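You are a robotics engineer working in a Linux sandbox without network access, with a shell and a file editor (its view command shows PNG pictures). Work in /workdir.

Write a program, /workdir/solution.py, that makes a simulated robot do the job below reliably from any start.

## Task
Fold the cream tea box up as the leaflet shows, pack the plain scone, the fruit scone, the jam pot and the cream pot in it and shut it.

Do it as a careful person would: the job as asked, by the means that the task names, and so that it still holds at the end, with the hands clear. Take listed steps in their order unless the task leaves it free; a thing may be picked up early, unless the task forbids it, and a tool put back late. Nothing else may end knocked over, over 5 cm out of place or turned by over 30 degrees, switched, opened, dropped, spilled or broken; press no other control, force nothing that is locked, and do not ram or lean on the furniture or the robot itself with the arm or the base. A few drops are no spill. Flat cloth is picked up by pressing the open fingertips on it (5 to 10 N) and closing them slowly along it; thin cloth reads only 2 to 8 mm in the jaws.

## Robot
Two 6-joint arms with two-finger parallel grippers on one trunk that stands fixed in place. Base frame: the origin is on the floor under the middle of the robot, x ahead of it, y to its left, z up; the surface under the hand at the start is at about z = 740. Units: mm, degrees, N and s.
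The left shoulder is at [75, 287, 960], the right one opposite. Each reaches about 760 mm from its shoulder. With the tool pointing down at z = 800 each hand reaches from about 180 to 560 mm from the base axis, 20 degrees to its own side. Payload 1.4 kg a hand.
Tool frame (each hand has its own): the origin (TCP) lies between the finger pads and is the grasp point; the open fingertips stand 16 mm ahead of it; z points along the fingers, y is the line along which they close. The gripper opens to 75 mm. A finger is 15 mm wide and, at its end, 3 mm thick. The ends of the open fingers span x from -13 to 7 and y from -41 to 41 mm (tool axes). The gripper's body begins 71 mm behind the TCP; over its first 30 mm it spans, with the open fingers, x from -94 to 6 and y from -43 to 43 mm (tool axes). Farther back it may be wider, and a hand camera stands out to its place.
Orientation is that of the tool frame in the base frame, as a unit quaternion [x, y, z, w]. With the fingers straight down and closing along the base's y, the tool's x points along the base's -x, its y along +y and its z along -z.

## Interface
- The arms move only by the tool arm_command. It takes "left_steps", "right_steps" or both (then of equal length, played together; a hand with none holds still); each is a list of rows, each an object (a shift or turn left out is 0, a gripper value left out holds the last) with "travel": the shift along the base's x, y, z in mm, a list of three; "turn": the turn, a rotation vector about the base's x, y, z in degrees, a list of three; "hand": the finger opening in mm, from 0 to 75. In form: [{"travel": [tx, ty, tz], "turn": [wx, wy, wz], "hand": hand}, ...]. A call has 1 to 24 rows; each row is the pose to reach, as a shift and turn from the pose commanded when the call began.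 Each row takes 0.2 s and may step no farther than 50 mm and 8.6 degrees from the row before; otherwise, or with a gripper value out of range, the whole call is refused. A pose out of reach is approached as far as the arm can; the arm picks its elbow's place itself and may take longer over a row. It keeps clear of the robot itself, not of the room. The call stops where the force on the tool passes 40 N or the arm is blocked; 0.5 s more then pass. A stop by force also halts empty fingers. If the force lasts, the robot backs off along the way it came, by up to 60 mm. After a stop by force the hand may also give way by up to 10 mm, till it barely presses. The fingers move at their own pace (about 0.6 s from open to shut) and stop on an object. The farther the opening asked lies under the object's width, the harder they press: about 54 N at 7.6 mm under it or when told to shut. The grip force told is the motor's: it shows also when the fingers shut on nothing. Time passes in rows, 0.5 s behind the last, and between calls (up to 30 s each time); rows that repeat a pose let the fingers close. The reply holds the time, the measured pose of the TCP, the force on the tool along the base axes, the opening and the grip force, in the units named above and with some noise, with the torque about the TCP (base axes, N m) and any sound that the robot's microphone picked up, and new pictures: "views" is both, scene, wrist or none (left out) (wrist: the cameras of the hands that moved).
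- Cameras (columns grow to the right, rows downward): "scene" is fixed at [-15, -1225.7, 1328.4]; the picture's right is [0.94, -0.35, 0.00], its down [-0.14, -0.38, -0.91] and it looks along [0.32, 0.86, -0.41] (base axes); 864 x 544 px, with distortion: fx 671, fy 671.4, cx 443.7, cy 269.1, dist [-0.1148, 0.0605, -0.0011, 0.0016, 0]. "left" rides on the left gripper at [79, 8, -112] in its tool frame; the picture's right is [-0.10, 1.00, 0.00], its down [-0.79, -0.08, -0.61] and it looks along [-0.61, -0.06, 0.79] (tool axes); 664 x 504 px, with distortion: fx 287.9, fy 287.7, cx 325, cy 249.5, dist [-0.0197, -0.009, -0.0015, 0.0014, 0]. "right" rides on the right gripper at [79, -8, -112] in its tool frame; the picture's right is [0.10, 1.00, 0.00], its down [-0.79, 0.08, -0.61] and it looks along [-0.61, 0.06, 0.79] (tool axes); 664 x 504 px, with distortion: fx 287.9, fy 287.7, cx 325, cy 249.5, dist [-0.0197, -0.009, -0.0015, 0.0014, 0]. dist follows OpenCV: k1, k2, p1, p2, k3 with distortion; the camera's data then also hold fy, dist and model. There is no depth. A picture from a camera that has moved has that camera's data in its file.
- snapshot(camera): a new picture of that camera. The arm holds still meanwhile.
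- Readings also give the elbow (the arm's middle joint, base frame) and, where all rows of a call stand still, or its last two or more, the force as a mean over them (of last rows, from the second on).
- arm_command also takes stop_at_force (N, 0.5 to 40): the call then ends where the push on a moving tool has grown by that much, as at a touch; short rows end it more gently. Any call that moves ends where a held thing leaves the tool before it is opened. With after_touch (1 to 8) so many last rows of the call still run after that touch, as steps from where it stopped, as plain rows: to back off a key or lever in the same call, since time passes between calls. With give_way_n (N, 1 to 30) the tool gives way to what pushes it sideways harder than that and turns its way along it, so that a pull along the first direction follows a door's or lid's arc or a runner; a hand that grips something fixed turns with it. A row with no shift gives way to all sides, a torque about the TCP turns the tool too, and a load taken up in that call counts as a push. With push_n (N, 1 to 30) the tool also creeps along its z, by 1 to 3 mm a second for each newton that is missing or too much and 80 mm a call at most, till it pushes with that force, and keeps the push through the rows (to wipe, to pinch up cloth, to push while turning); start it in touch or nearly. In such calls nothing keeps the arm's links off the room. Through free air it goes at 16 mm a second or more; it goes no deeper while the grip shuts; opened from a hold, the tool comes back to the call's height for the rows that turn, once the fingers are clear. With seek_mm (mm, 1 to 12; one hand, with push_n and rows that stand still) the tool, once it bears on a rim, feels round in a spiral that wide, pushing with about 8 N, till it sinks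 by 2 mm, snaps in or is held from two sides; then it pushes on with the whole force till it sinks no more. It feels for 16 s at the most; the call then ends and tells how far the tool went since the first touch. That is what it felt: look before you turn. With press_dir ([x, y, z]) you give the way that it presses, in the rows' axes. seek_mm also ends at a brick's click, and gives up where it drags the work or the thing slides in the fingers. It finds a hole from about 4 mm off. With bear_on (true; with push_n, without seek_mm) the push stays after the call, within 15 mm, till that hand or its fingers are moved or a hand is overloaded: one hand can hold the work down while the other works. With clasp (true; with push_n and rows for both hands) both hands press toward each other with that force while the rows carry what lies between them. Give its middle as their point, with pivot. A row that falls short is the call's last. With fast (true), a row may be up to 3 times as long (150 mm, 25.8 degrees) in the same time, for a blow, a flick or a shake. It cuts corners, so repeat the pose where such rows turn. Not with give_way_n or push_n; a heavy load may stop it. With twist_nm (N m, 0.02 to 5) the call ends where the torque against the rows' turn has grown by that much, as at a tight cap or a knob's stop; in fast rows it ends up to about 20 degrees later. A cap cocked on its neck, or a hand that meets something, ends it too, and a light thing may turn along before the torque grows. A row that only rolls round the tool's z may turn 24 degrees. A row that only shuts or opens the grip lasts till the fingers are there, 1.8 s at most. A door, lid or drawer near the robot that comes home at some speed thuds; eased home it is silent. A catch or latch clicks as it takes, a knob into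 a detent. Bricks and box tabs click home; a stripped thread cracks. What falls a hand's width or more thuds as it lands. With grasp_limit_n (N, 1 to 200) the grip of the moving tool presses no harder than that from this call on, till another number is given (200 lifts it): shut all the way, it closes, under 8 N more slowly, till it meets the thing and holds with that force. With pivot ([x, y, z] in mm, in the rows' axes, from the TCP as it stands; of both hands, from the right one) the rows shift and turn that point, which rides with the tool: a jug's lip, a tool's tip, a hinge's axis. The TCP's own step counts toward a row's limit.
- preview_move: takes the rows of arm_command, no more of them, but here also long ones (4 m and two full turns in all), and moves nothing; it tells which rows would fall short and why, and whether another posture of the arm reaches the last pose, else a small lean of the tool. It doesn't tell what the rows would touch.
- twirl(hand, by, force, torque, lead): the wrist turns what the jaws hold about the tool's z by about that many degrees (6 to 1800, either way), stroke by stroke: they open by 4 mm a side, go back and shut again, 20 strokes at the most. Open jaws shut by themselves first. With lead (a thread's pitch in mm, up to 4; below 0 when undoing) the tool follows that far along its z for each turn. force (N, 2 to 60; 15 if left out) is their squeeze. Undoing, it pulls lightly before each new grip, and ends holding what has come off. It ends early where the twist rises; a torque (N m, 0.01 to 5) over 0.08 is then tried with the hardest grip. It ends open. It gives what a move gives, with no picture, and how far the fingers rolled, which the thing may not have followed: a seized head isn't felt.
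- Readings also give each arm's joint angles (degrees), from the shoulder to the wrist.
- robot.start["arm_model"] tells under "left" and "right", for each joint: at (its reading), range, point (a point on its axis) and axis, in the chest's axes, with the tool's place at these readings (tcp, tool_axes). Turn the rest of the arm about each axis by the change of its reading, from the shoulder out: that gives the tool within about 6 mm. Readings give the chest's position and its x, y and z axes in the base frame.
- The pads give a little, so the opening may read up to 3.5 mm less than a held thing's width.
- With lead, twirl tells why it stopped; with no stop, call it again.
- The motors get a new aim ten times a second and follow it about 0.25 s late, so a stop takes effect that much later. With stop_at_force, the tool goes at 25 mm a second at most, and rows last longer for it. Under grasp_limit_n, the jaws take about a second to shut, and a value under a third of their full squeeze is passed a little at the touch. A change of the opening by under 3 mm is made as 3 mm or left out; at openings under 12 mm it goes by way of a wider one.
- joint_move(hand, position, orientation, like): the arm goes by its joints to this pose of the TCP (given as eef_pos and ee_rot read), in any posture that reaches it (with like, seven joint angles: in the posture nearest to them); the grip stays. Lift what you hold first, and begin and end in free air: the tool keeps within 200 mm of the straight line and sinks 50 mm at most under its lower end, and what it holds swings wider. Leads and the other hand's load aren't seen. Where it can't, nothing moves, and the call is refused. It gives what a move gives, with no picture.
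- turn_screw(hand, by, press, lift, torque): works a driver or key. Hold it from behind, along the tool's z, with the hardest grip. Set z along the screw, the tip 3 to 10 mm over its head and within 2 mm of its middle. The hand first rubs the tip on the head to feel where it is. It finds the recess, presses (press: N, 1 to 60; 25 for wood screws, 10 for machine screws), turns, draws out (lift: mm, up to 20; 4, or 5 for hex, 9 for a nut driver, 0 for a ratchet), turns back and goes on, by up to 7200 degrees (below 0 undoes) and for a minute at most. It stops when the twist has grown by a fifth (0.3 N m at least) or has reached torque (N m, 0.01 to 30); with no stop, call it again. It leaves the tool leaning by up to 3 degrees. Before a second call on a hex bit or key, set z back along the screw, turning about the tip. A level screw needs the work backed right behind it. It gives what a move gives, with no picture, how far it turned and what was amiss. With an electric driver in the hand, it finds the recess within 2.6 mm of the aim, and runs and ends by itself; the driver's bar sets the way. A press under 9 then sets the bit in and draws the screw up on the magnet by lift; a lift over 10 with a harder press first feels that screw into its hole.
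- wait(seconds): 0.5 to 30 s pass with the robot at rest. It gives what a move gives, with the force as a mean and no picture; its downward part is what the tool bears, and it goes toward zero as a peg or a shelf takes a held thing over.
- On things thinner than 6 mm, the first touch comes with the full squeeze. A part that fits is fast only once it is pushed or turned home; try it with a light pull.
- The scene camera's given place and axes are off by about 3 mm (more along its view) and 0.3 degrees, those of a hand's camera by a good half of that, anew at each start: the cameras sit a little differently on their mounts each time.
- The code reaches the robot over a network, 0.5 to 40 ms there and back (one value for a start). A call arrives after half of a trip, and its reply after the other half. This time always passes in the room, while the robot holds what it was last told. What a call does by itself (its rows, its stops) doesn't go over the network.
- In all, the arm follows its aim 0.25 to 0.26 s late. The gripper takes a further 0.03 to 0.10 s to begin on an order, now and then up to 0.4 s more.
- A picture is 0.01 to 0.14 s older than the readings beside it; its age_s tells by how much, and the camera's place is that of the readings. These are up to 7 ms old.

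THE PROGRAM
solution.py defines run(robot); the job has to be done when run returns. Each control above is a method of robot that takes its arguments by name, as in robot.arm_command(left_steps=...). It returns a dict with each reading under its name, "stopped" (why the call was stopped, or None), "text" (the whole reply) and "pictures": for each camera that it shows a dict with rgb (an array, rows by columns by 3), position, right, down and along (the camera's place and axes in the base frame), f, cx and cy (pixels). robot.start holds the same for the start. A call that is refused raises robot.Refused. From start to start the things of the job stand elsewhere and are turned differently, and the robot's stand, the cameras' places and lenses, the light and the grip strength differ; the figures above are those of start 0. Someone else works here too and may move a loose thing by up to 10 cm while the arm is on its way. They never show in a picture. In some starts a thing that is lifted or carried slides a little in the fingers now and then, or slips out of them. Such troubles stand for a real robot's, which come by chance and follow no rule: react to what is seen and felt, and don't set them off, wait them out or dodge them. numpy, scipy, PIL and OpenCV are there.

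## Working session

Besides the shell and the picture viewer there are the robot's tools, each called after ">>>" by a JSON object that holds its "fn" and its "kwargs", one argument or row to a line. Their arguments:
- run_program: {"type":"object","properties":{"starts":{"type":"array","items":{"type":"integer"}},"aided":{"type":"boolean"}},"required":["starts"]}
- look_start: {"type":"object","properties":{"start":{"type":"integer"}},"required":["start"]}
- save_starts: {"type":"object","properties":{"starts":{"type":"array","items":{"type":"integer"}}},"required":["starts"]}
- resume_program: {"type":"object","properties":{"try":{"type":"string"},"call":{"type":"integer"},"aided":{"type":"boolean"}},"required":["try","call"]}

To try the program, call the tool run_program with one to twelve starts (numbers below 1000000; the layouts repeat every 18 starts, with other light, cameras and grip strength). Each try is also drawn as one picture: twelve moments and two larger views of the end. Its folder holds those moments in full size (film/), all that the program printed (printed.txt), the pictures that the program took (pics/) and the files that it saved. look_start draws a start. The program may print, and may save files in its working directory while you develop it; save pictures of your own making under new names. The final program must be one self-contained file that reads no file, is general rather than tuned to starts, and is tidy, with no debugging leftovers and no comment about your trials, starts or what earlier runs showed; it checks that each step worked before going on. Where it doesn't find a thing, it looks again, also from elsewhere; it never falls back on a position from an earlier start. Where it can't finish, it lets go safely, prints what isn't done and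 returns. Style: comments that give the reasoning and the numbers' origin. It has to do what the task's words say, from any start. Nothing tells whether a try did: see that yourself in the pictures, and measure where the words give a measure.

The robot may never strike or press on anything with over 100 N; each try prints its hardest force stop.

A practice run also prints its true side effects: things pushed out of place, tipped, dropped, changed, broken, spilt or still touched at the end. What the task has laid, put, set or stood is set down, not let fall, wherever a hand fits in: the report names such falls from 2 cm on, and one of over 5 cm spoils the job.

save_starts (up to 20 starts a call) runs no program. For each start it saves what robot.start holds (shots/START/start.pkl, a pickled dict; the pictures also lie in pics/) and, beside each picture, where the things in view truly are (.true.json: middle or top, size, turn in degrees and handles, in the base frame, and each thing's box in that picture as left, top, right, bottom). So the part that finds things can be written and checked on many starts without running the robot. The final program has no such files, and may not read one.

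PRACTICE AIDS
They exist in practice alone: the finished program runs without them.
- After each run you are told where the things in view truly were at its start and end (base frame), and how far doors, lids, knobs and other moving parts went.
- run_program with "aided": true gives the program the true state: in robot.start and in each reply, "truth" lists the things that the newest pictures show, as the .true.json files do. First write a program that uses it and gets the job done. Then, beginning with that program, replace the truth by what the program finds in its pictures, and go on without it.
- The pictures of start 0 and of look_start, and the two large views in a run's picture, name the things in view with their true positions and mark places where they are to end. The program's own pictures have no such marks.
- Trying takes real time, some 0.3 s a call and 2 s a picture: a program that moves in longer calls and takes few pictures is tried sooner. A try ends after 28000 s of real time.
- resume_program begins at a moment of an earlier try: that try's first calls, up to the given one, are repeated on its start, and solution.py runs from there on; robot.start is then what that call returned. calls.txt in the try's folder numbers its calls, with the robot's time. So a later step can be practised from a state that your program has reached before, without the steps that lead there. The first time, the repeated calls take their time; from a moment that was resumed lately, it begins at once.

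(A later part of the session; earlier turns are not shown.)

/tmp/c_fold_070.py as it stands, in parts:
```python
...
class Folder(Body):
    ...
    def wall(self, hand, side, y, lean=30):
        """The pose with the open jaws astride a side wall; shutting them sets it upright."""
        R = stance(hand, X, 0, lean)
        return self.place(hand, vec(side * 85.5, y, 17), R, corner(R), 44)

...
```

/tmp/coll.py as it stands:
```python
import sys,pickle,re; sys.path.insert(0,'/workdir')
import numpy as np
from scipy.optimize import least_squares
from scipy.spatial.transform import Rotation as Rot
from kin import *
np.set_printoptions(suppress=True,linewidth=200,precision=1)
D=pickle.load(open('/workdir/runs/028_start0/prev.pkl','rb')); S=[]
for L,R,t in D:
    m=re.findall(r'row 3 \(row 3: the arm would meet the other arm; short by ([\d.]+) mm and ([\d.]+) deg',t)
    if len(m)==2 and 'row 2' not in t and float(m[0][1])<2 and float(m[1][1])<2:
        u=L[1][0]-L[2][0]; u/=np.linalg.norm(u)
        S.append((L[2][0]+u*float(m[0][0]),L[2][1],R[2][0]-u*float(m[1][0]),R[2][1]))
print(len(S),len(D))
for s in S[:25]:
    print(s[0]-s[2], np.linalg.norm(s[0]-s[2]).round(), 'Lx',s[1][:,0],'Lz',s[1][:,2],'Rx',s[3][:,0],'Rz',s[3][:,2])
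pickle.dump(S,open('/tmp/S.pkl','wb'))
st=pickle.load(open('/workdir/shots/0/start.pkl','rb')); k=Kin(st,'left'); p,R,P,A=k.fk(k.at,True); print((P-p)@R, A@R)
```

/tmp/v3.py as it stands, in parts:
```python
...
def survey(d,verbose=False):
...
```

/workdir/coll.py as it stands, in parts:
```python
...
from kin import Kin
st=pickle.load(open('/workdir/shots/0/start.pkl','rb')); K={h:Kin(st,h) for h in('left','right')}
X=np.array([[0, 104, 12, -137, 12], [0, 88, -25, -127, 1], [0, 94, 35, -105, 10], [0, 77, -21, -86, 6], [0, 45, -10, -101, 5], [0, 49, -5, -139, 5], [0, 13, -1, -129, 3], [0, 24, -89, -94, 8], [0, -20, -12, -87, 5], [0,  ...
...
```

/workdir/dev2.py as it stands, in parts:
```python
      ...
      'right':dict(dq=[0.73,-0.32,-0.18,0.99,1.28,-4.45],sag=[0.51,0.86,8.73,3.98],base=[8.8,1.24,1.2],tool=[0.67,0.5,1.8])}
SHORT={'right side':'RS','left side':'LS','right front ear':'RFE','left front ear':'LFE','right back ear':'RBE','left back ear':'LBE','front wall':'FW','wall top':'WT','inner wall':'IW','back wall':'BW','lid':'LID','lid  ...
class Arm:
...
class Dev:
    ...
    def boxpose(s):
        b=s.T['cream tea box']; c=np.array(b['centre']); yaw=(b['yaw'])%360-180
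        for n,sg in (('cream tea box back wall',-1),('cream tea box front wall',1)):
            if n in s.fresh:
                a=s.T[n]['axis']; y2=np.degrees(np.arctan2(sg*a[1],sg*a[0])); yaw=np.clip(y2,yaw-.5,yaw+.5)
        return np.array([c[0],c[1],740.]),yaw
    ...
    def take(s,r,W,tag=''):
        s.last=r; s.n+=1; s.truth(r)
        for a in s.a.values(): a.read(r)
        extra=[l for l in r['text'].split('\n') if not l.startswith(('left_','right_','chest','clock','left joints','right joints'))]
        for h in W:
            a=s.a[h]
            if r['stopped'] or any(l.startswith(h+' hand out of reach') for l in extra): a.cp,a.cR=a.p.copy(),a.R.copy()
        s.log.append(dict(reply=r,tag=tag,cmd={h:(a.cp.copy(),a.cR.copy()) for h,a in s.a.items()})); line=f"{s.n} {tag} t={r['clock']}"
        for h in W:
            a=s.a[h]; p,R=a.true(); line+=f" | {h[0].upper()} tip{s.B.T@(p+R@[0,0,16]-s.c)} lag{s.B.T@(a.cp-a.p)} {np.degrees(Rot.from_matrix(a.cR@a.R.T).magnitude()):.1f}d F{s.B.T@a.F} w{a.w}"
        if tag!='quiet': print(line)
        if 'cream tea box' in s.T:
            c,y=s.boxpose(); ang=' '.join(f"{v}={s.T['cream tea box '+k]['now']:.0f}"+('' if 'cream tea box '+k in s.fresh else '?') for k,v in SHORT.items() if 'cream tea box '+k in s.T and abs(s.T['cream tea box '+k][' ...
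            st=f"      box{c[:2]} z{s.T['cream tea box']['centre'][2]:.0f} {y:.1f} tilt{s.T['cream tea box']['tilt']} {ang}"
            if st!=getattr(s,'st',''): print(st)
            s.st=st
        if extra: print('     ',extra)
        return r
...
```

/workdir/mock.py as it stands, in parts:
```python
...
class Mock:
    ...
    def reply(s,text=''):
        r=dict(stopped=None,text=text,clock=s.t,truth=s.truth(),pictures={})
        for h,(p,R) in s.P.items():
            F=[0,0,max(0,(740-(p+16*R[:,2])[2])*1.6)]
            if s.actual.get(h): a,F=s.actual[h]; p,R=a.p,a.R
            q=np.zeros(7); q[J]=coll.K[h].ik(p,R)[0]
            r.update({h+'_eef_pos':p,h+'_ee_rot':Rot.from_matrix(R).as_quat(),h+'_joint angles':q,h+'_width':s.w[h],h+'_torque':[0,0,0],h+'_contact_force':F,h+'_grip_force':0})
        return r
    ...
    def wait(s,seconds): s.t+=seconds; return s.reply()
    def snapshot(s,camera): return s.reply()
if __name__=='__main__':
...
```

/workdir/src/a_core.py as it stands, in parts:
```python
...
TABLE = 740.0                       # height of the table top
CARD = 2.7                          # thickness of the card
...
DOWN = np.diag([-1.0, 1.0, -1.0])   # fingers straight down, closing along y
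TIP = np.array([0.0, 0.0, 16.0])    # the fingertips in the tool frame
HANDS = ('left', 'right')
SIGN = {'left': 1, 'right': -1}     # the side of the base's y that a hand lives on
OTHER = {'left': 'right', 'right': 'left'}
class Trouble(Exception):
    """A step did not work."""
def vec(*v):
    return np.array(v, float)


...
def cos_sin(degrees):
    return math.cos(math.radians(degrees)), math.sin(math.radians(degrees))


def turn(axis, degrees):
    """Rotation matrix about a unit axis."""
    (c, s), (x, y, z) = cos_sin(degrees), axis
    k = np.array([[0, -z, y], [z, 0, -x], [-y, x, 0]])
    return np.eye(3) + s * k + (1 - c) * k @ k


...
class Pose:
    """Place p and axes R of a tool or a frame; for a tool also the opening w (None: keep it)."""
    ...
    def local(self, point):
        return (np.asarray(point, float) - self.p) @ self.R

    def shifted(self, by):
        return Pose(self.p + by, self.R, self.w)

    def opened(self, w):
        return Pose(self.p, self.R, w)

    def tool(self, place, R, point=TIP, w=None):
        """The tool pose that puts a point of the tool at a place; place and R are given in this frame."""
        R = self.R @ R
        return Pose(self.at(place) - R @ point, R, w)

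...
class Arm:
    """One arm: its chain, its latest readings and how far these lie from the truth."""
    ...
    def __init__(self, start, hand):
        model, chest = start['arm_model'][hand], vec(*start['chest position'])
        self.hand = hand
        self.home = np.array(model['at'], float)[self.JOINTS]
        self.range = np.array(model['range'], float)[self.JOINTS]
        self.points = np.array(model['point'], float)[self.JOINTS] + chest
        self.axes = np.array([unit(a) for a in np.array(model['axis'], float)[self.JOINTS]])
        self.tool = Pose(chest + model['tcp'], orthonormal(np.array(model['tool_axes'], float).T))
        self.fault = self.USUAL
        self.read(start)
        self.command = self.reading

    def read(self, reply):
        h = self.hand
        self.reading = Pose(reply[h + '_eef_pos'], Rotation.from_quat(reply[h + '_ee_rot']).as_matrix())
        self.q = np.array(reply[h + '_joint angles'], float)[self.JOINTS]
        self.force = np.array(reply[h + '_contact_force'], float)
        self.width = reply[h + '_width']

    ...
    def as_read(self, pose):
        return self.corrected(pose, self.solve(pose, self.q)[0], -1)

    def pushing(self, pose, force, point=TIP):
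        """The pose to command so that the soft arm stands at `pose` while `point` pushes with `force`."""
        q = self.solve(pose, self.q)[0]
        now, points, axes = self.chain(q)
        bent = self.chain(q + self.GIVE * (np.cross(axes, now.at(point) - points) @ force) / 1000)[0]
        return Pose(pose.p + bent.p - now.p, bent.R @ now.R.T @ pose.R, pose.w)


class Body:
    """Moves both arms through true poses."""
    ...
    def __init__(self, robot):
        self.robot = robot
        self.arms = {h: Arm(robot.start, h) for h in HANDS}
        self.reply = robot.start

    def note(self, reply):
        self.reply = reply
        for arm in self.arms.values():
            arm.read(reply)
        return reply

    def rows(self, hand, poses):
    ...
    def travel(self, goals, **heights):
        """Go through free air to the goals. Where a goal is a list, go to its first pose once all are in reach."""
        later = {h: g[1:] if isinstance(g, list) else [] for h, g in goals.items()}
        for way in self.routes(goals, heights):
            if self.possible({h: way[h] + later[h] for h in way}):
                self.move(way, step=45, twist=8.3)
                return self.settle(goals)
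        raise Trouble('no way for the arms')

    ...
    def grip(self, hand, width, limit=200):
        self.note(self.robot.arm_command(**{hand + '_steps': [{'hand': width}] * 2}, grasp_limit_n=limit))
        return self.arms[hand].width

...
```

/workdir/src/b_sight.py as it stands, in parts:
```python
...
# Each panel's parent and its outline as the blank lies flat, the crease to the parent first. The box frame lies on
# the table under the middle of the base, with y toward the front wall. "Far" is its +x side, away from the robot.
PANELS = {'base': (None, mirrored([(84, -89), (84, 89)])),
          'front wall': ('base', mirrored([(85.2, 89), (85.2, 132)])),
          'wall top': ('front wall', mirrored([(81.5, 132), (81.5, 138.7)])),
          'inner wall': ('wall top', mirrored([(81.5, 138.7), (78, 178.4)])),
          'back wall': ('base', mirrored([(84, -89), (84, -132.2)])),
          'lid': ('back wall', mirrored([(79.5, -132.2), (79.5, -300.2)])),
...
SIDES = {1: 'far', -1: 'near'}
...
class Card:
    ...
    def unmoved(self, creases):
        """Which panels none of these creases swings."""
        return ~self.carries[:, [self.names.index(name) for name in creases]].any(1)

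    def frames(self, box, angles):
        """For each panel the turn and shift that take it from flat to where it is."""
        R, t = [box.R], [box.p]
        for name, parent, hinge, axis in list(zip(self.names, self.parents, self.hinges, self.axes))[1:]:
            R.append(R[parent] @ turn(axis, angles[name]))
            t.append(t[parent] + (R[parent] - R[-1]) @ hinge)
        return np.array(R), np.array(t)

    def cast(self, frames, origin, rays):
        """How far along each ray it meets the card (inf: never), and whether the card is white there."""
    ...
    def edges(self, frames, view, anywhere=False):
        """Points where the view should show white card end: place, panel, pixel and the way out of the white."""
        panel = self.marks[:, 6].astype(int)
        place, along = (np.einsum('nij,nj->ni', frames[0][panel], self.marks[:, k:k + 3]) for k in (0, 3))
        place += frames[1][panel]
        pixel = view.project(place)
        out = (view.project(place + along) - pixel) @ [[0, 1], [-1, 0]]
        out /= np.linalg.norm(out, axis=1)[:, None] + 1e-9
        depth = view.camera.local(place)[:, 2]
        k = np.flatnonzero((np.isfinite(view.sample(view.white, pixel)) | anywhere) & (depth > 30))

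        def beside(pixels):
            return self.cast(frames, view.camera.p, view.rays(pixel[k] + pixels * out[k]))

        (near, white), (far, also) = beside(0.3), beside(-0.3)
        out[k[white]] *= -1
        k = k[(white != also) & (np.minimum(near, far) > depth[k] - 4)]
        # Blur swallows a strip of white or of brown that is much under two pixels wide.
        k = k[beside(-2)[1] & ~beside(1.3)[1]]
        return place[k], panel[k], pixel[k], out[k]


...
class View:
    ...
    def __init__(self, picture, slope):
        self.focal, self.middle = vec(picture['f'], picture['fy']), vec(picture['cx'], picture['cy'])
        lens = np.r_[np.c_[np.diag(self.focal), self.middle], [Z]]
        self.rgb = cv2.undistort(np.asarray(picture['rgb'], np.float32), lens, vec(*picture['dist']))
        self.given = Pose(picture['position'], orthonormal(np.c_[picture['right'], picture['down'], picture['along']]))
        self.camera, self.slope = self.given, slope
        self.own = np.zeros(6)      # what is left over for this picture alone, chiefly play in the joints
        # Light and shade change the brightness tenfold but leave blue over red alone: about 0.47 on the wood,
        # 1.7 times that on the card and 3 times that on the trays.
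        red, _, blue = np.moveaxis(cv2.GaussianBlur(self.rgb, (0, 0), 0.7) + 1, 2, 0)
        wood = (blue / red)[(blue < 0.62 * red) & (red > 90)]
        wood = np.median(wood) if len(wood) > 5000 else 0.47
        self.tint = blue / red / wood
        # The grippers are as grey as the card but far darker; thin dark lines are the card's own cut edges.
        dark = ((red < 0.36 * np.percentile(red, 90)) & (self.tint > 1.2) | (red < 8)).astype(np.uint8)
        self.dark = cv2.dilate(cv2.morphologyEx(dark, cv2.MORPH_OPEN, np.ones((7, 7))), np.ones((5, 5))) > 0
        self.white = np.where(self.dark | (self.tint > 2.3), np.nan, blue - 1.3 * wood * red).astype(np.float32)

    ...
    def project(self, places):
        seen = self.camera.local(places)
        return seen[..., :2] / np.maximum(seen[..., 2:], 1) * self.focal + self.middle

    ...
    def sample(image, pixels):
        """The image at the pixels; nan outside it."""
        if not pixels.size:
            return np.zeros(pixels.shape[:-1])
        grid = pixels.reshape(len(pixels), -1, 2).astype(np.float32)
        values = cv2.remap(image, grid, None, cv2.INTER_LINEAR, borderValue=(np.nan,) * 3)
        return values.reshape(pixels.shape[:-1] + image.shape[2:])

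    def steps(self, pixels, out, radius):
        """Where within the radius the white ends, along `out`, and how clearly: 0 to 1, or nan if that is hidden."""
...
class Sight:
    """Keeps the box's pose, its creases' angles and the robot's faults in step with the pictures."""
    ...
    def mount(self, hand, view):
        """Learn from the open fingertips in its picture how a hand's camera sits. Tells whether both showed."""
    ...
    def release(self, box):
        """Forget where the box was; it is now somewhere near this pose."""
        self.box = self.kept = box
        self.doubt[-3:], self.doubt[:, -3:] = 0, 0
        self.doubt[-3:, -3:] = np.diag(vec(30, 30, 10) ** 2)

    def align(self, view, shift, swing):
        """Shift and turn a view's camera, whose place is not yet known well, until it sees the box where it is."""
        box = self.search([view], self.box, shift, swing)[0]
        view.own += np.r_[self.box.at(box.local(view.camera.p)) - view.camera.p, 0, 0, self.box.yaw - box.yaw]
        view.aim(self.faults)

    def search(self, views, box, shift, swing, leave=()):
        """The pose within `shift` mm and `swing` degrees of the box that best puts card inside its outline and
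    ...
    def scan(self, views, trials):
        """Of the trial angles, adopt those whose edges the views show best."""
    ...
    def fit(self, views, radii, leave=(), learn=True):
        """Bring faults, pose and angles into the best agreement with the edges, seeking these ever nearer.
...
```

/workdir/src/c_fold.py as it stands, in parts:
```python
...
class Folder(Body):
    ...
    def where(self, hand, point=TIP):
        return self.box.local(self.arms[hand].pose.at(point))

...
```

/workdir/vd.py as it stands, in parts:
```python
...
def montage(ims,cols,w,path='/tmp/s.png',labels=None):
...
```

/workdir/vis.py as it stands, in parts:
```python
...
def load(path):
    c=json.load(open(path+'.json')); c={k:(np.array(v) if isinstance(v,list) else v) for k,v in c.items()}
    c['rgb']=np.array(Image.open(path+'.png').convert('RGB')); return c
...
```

View /tmp/s.png

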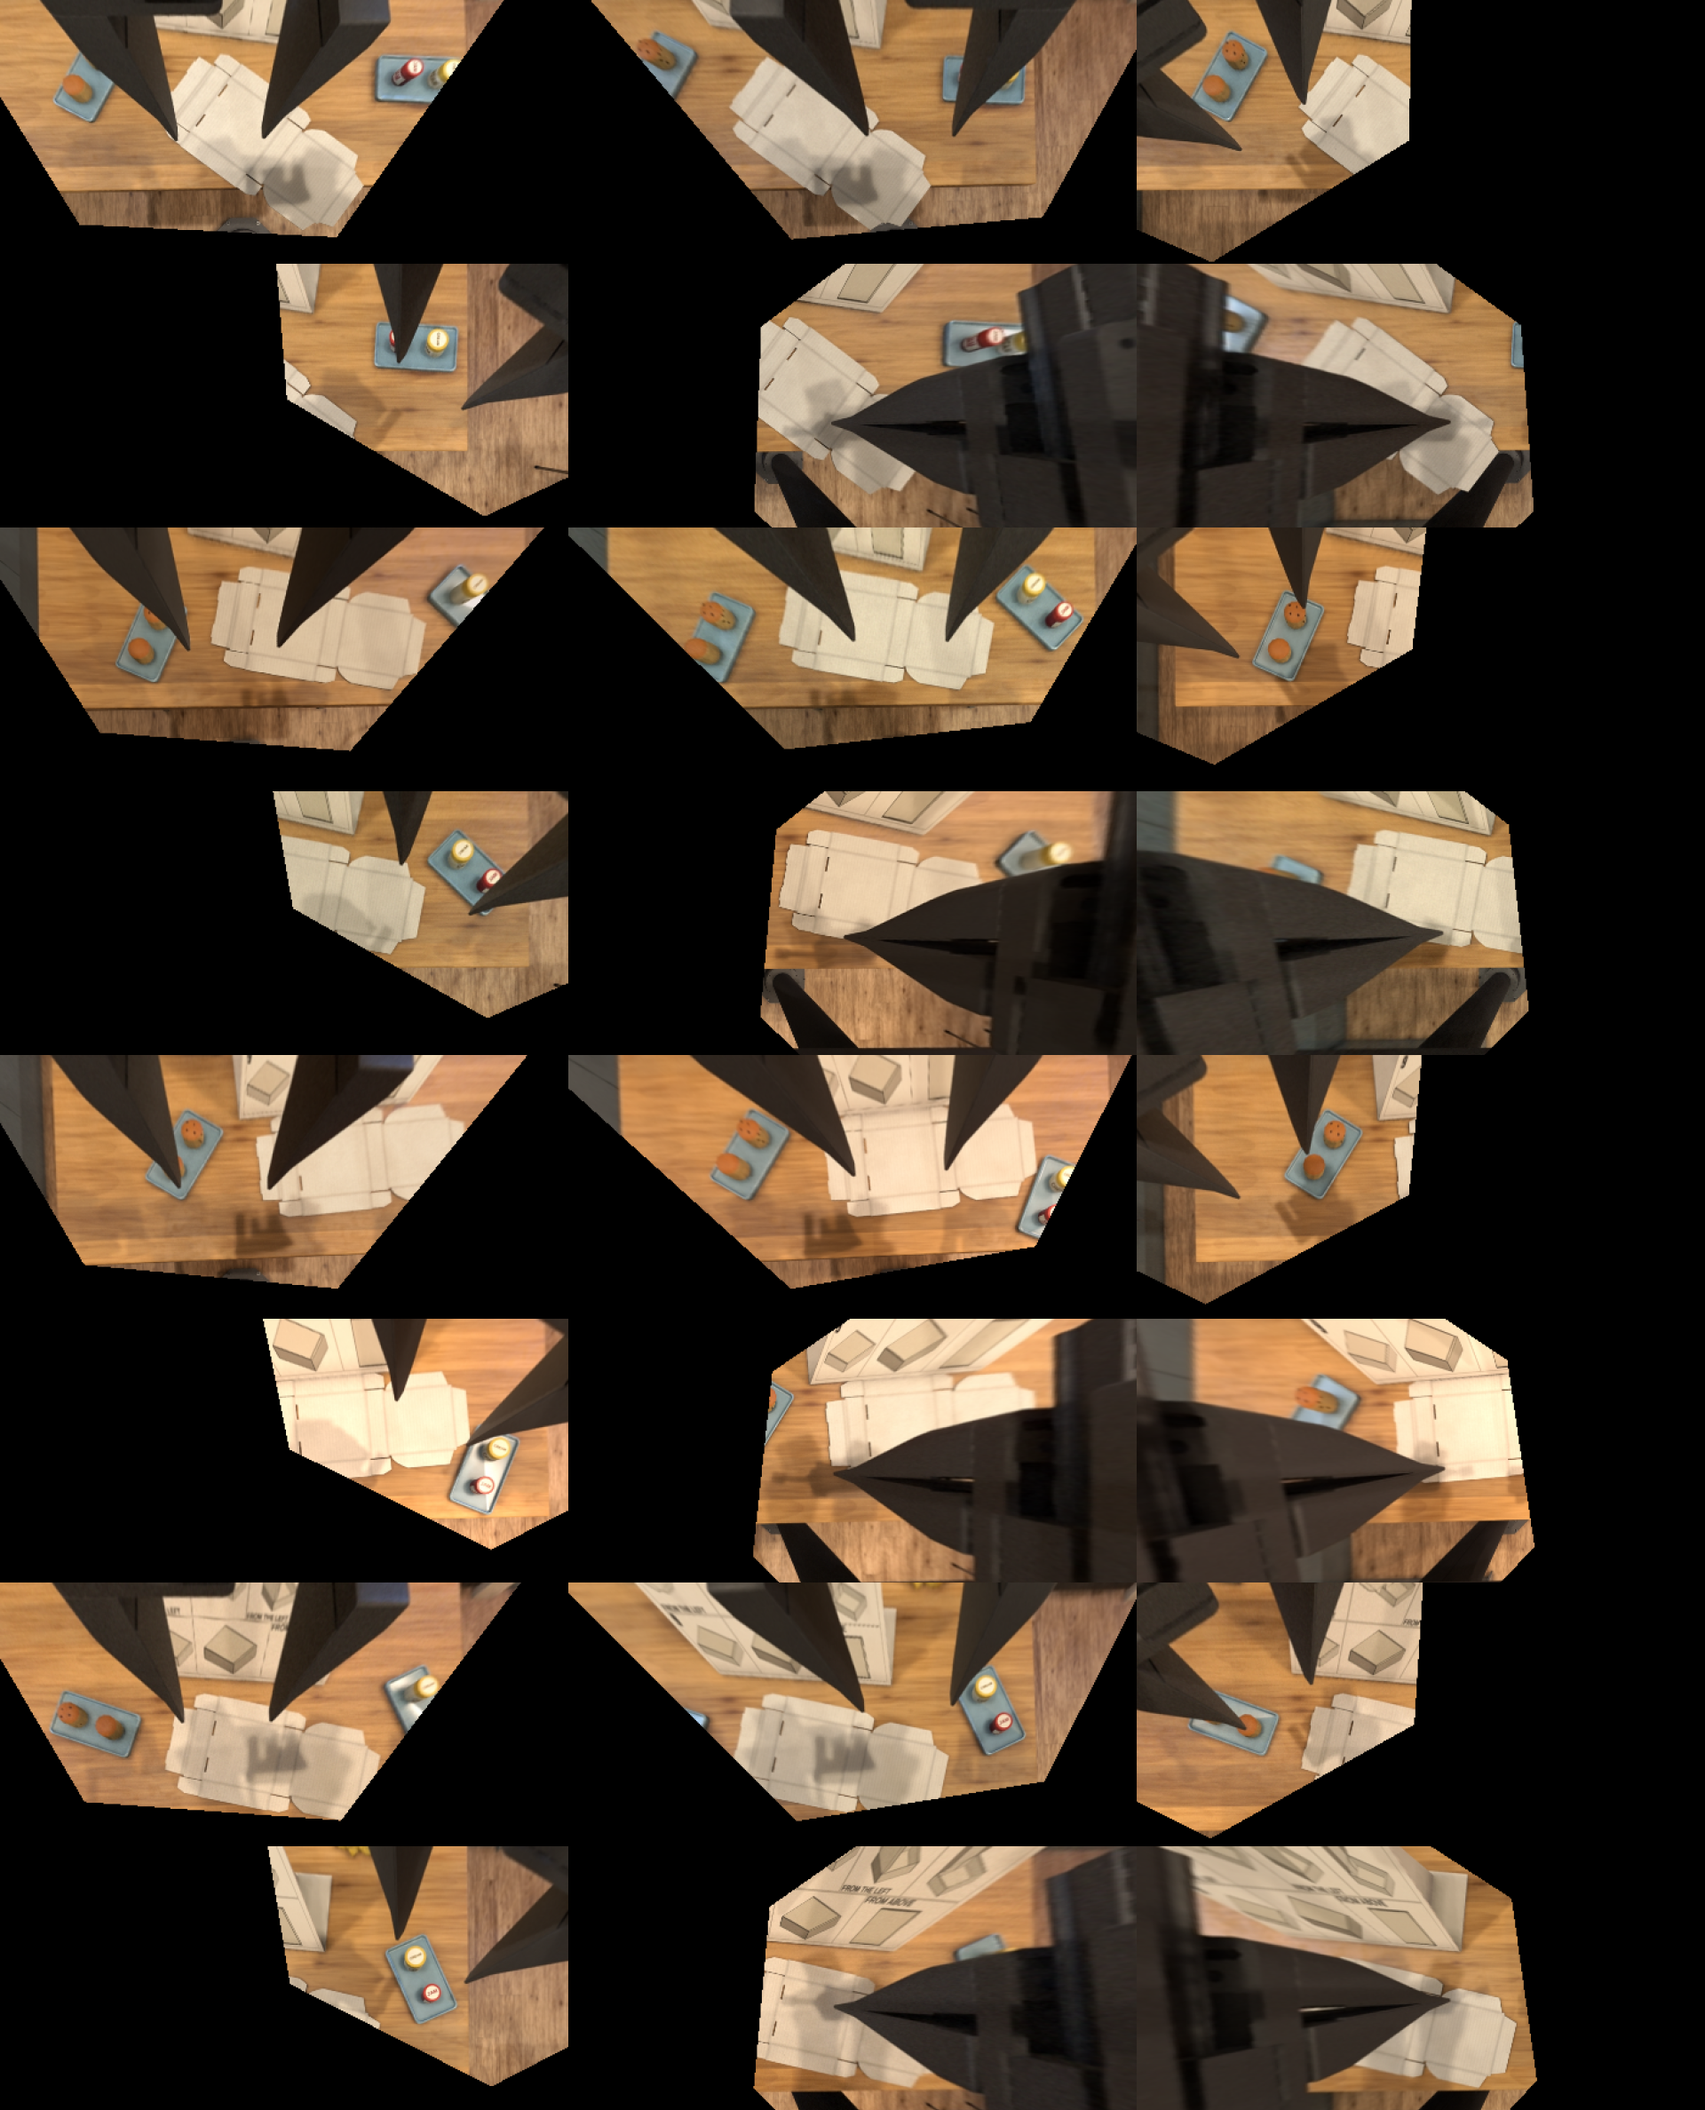

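```bash
cd /workdir; cat > /tmp/v4.py <<'E'
exec(open('/tmp/v3.py').read().split("if __name__")[0])
ims=[]
for d in sorted(glob.glob('/workdir/runs/071*')):
    S,A,T=survey(d); step=3
    xs,ys=np.arange(150,700,step),np.arange(-600,600,step)
    g=np.stack(np.meshgrid(xs,ys,TABLE,indexing='ij'),-1)[:,:,0]
    tint,rise=[],[]
    for v in A:
        px=v.project(g); t=v.sample(np.where(v.dark,np.nan,v.tint).astype(np.float32),px); tint.append(t)
        rgb=v.sample(v.rgb,px); warm=np.where(t<1.45,np.log(np.maximum(rgb[...,0]-rgb[...,2],5)),np.nan)
        warm=cv2.blur(warm.astype(np.float32),(1,1)); rise.append((warm[4:]+warm[3:-1]-warm[1:-3]-warm[:-4])/2)
    r=np.concatenate([x[:,np.abs(ys)<300] for x in rise],1); prof=np.nansum(r.clip(-.5,.5),1)/(np.isfinite(r).sum(1)+60)
    k=prof.argmax(); off=S.box.p[0]-T['cream tea box']['centre'][0]
    o=prof.copy(); o[max(0,k-5):k+6]=0
    print(d[-7:],'edge',xs[k+2],round(xs[k+2]-off),prof[k].round(2),'next',o.max().round(2),xs[o.argmax()+2])
    m=np.fmin.reduce(tint); ob=(m>1.4)
    loc=S.box.local(g); fr=S.card.frames(S.box,S.angles); org=S.box.p+Z*5000
    foot=np.isfinite(S.card.cast(fr,org,(g-org).reshape(-1,3))[0]).reshape(ob.shape)
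    ob=cv2.morphologyEx((ob&~(cv2.dilate(foot.astype(np.uint8),np.ones((3,3)))>0)).astype(np.uint8),cv2.MORPH_OPEN,np.ones((5,5)))
    im=np.dstack([np.nan_to_num(m*80).clip(0,255)]*3).astype(np.uint8); im[ob>0,0]=255; im[k+2,:,1]=255; ims.append(im[::-1,::-1].copy())
montage(ims,3,600)
E
python3 /tmp/v4.py
```

```text
start20 edge 291 305 0.12 next 0.01 363
start22 edge 681 671 0.02 next 0.0 339
start23 edge 693 696 0.0 next 0.0 156
start25 edge 306 316 0.01 next 0.0 285
start30 edge 156 139 0.0 next 0.0 156
start33 edge 156 158 0.0 next 0.0 156
```

View /tmp/s.png

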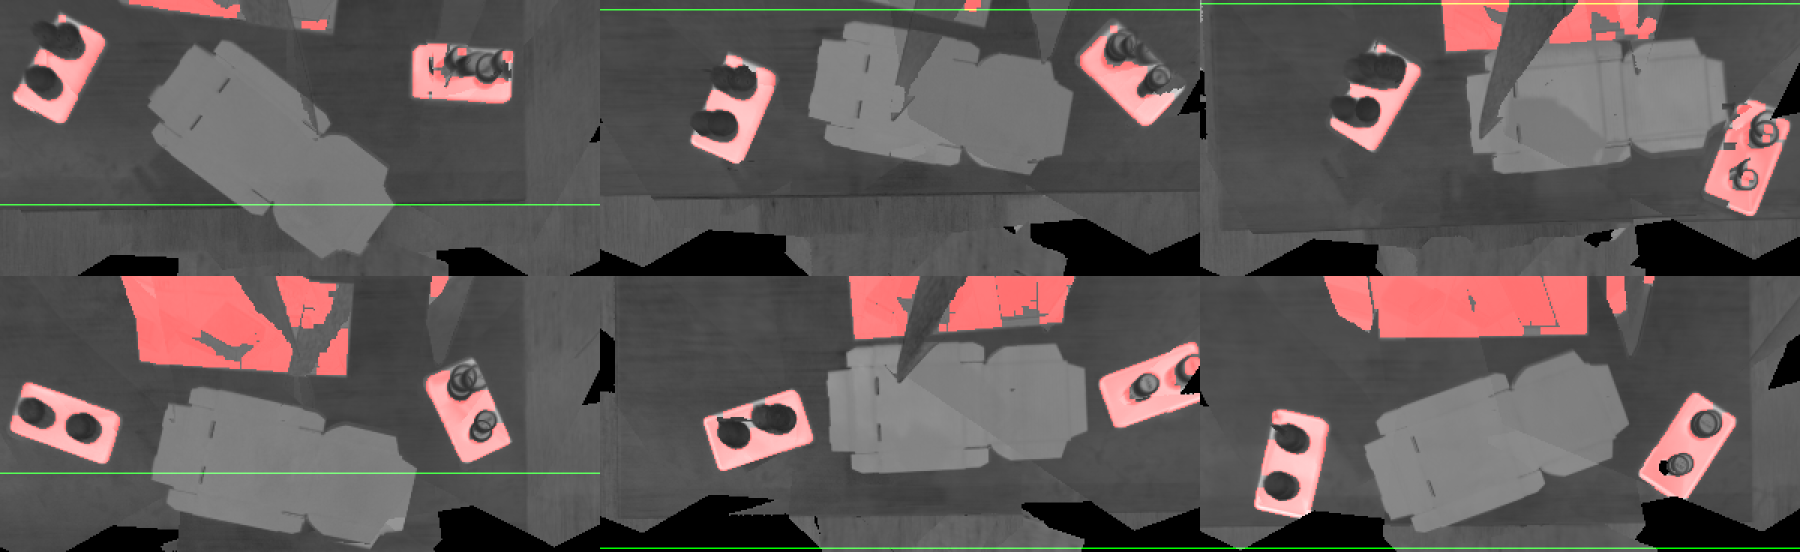

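```bash
cd /workdir; python3 - <<'E'
p='/workdir/src/b_sight.py'; s=open(p).read()
s=s.replace("dark = ((red < 0.36 * np.percentile(red, 90)) & (self.tint > 1.2) | (red < 8)).astype(np.uint8)","dark = (red < np.where(self.tint > 1.2, 0.36, 0.27) * np.percentile(red, 90)).astype(np.uint8)")
open(p,'w').write(s)
p='/tmp/v4.py'; s=open(p).read()
s=s.replace("warm=cv2.blur(warm.astype(np.float32),(1,1)); ","").replace("m=np.fmin.reduce(tint); ob=(m>1.4)","m=np.ma.median(np.ma.masked_invalid(tint),0).filled(0); ob=(m>1.33)")
open(p,'w').write(s)
E
python3 /tmp/v4.py
```

```text
start20 edge 288 303 0.26 next 0.1 453
start22 edge 312 302 0.29 next 0.05 357
start23 edge 249 252 0.2 next 0.09 546
start25 edge 693 703 0.06 next 0.04 672
start30 edge 222 205 0.3 next 0.11 393
start33 edge 204 206 0.28 next 0.08 363
```

View /tmp/s.png

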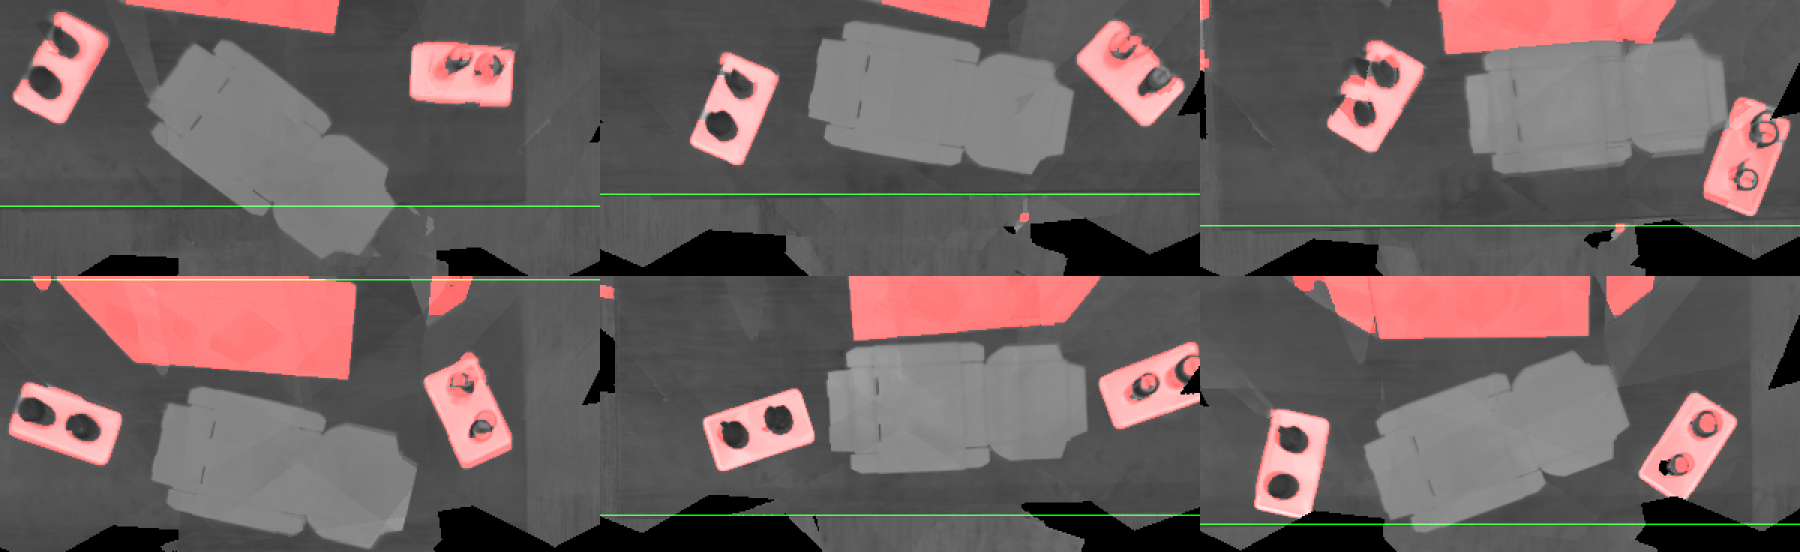

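```bash
cd /workdir; cat >> src/b_sight.py <<'E'


class Room:
    """The table seen from above: where its near edge runs and how much free space there is at each place."""

    CELL = 3
    XS, YS = np.arange(150, 720, CELL), np.arange(-630, 630, CELL)

    def __init__(self, sight, views):
        grid = np.stack(np.meshgrid(self.XS, self.YS, TABLE, indexing='ij'), -1)[:, :, 0]
        tints, rises = [], []
        for view in views:
            pixels = view.project(grid)
            tints.append(view.sample(np.where(view.dark, np.nan, view.tint).astype(np.float32), pixels))
            # The floor is wood too, but darker and duller than the table.
            red, _, blue = np.moveaxis(view.sample(view.rgb, pixels), 2, 0)
            glow = np.where(tints[-1] < 1.45, np.log(np.maximum(red - blue, 5)), np.nan)[:, np.abs(self.YS) < 300]
            rises.append((glow[4:] + glow[3:-1] - glow[1:-3] - glow[:-4]).clip(-1, 1) / 2)
        rises = np.concatenate(rises, 1)[self.XS[2:-2] < sight.box.p[0]]
        rise = np.nansum(rises, 1) / (np.isfinite(rises).sum(1) + 60)
        # The grain gives steps of up to 0.1, the edge 0.2 or more. An edge out of view is too near to matter.
        self.edge = self.XS[rise.argmax() + 2] if rise.max() > 0.14 else 0
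        above = sight.box.p + 5000 * Z
        blank = sight.card.cast(sight.card.frames(sight.box, sight.angles), above, (grid - above).reshape(-1, 3))[0]
        blank = cv2.dilate(np.isfinite(blank).reshape(grid.shape[:2]).astype(np.uint8), np.ones((3, 3)))
        # Whatever most views don't show as wood is in the way, unless it is the blank or lies off the table.
        taken = (np.ma.median(np.ma.masked_invalid(tints), 0).filled(0) > 1.33) & (blank == 0)
        taken[self.XS < self.edge] = False
        taken = cv2.morphologyEx(taken.astype(np.uint8), cv2.MORPH_OPEN, np.ones((5, 5)))
        inside, outside = (cv2.distanceTransform(mask, cv2.DIST_L2, 5) for mask in (taken, 1 - taken))
        self.free = self.CELL * (outside - inside)

    def clearance(self, places):
        cells = np.rint((places[:, :2] - (self.XS[0], self.YS[0])) / self.CELL).astype(int)
        return self.free[tuple(cells.clip(0, np.array(self.free.shape) - 1).T)].min()
E
python3 - <<'E'
p='/workdir/src/a_core.py'; s=open(p).read()
s=s.replace("""        self.reply = robot.start

    def note(self, reply):
        self.reply = reply
        for arm in self.arms.values():
            arm.read(reply)
        return reply
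""","""        self.clicks = 0

    def note(self, reply):
        for arm in self.arms.values():
            arm.read(reply)
        self.clicks += ' '.join(re.findall(r'heard:.*', reply['text'])).count('click')
        return reply
""")
s=s.replace("self.move(way, step=45, twist=8.3)","self.move(way, step=45, twist=8.3, rest=1)")
open(p,'w').write(s)
p='/workdir/src/b_sight.py'; s=open(p).read()
s=s.replace('''    def frames(self, box, angles):''','''    def reach(self, crease):
        """How far from a crease the card that it swings extends."""
        i = self.names.index(crease)
        marks = self.marks[~self.unmoved([crease])[self.marks[:, 6].astype(int)], :3]
        return np.linalg.norm(np.cross(marks - self.hinges[i], self.axes[i]), axis=1).max()

    def points(self, frames, column=0):
        """The marks along all edges where they now are; with column 3, the edges' directions there."""
        panel = self.marks[:, 6].astype(int)
        turned = np.einsum('nij,nj->ni', frames[0][panel], self.marks[:, column:column + 3])
        return turned if column else turned + frames[1][panel]

    def frames(self, box, angles):''')
s=s.replace("""        place, along = (np.einsum('nij,nj->ni', frames[0][panel], self.marks[:, k:k + 3]) for k in (0, 3))
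        place += frames[1][panel]
""","""        place, along = self.points(frames), self.points(frames, 3)
""")
s=s.replace('''

class Room:''','''
    def update(self, views, creases=()):
        """Take in new views, with the angles of these creases unknown. Tells whether they showed the box."""
        angles, kept = dict(self.angles), self.kept
        found = self.search(views, kept, 120, 21, creases)[0]
        # The search is good to a few mm, so a box that seems to have moved less than 10 is taken to lie still.
        if np.linalg.norm(found.p - kept.p) > 10 or abs(found.yaw - kept.yaw) > 3 or self.doubt[-1, -1] > 50:
            self.release(found)
        self.fit(views, (9, 6, 3), creases, learn=False)
        for name in creases:
            low, high = (-60, 130) if 'ear' in name else (-6, 110)
            self.scan(views, [{name: angle} for angle in np.arange(low, high, math.degrees(4 / self.card.reach(name)))])
        if max(self.fit(views, (4, 3, 2), learn=False)) < 0.5:
            self.angles.update(angles)
            self.release(kept)
            return False
        self.fit(views, (2, 2))
        return True


class Room:''')
open(p,'w').write(s)
E
cat > src/c_fold.py <<'E'


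# ---------------------------------------------------------------- folding

def stance(hand, across, tilt=0, lean=0, toe=0):
    """Tool axes in the box frame. The jaws close along `across`. The tool's top goes `lean` degrees toward its
    camera, which sits on the hand's own side or toward the robot, and `tilt` degrees the way of `across`;
    `toe` turns the camera's side away from it."""
    R = DOWN if abs(across[1]) > 0.5 else turn(Z, -90 * SIGN[hand]) @ DOWN
    return (turn(np.cross(Z, across), tilt) @ turn(np.cross(across, R[:, 0]), toe)
            @ turn(np.cross(Z, R[:, 0]), lean) @ R)


def corner(R, side=None, width=0):
    """The lowest point of the pad on that side, in the tool frame; the tip is 13 mm wide."""
    return vec(np.clip(40 * -R[2, 0], -6, 7), 0 if side is None else np.sign(R[:, 1] @ side) * width / 2, TIP[2])


class Worker(Body):
    """Looks at the box and brings the hands to it. Places, axes and forces are given in the frame of the box."""

    def __init__(self, robot):
        super().__init__(robot)
        self.sight = Sight(self.arms)
        self.angles = self.sight.angles
        self.room = self.lift_off = None

    @property
    def box(self):
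        return self.sight.box

    def outline(self):
        return self.sight.card.points(self.sight.card.frames(Pose(np.zeros(3), np.eye(3)), self.angles))

    def views(self, cameras=HANDS):
        return [self.sight.view(c, self.robot.snapshot(camera=c)['pictures'][c]) for c in cameras]

    def survey(self):
        """Find the blank, learn the arms' faults from how it looks in three unlike postures, and map the table."""
        sight, views = self.sight, []
        postures = [lambda h: Pose((300, 150 * SIGN[h], TABLE + 245), DOWN, 75),
                    lambda h: Pose((370, 310 * SIGN[h], TABLE + 210), turn(Z, 35 * SIGN[h]) @ DOWN, 75),
                    lambda h: Pose((380, 170 * SIGN[h] - 20, TABLE + 160), stance(h, X, 0, 10), 75)]
        for posture in postures + postures:
            self.travel({h: posture(h) for h in HANDS}, left=TABLE + 170, right=TABLE + 170)
            pair = self.views()
            for hand, view in zip(HANDS, pair):
                sight.mount(hand, view)
            if not views:
                anywhere = [sight.search([view], Pose((430, 0, TABLE), np.eye(3)), 220, 60) for view in pair]
                sight.release(max(anywhere, key=lambda found: found[1])[0])
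            for view in pair:
                sight.align(view, 40, 6)
            if min(sight.fit(pair, (14, 10, 6, 4, 2), learn=False)) > 0.5:
                sight.fit(pair, (2, 2))
                views += pair
            elif views:
                sight.release(sight.search(pair, sight.kept, 120, 21)[0])
            if len(views) == 6:
                break
        if len(views) < 4:
            raise Trouble('the blank is not to be seen')
        self.room = Room(sight, views)

    def look(self, *creases, cameras=HANDS):
        return self.sight.update(self.views(cameras), creases)

    def inspect(self, *creases):
        """After work on the box: look down on it with both hands to see where it lies and how these creases stand."""
        card = self.sight.card
        middle = np.clip(np.mean([card.hinges[card.names.index(name), 1] for name in creases] or [-50]), -100, 10)
        top = TABLE + max(138, self.outline()[:, 2].max() + 50)
        for y, z, lean in ((middle, top, (top - TABLE - 138) / 10), (-60, max(top, TABLE + 240), 8)):
            self.sight.release(self.box)
            spot = self.box.at((-38 - 7 * lean, y, 0))
            self.travel({h: Pose((max(spot[0], 290), spot[1] + 120 * SIGN[h], z), stance(h, Y, 0, lean), 75) for h in HANDS},
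                        **dict.fromkeys(HANDS, top - 55))
            if self.look(*creases):
                return
        if not self.look(*creases, cameras=HANDS + ('scene',)):
            raise Trouble('the box is not to be seen')

    def approach(self, goals, **heights):
        """Travel to poses just over the box and look again, for it may have been moved meanwhile."""
        before = self.box
        self.travel(goals, **heights)
        if self.look() and (np.linalg.norm(self.box.p - before.p) > 12 or abs(self.box.yaw - before.yaw) > 4):
            raise Trouble('the box has been moved')

    def place(self, hand, spot, R, point=TIP, width=None, force=None):
        """The command that puts a point of the tool on a spot, where it pushes with a force."""
        pose = self.box.tool(spot, R, point, width)
        return pose if force is None else self.arms[hand].pushing(pose, self.box.R @ force, point)

    def rise(self, *hands, height=Body.SAFE):
        now = {h: self.arms[h].pose for h in hands}
        self.move({h: p.shifted(Z * max(5, height - p.at(TIP)[2])) for h, p in now.items()}, step=20)

    def retreat(self):
        """After trouble: take the force off, let go of the card and draw both hands straight back."""
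        for back, opening in ((0, 0), (4, 14), (45, 0)):
            for arm in self.arms.values():
                arm.command = arm.reading
            with contextlib.suppress(Trouble):
                self.move({h: arm.pose.shifted(-back * arm.pose.R[:, 2]).opened(min(75, arm.width + opening) if opening else None)
                           for h, arm in self.arms.items()}, rest=2)

    def strain(self, box, outline, held, finger, slack):
        """By about how many mm a pose of the box is amiss for a step that presses on the spot `held` and has a
        finger beside the card at `finger`. With slack, a pose that will just do counts as good."""
        (x, y, _), (held, finger), edge = box.p, box.at([(*held, 0), (*finger, 0)]), self.room.edge
        lacks = [18 - self.room.clearance(box.at(outline)), 22 - self.room.clearance(finger[None]),
                 # The hands meet the trunk with their tips nearer than 245. A finger must not land on the table's edge.
                 253 - min(held[0], finger[0]), edge + 17 - held[0], 19 - abs(finger[0] - edge)]
        # The arms have most freedom with the box square to them, 397 ahead and 25 to the left.
        return (sum(max(0, lack - slack) for lack in lacks) + 2 * max(0, abs(box.yaw) - 0.7 * slack) +
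                0.3 * max(0, abs(x - 397) - 2 * slack) + 0.1 * max(0, abs(y - 25) - 4 * slack))

    def lay(self, held, finger=(0, 0)):
        """Slide the box, if need be, to where the next step has room."""
        outline = self.outline()[::4]
        goal = min((Pose((x, y, TABLE), np.eye(3)) for x in range(340, 450, 4) for y in range(-70, 130, 6)),
                   key=lambda box: self.strain(box, outline, held, finger, 0))
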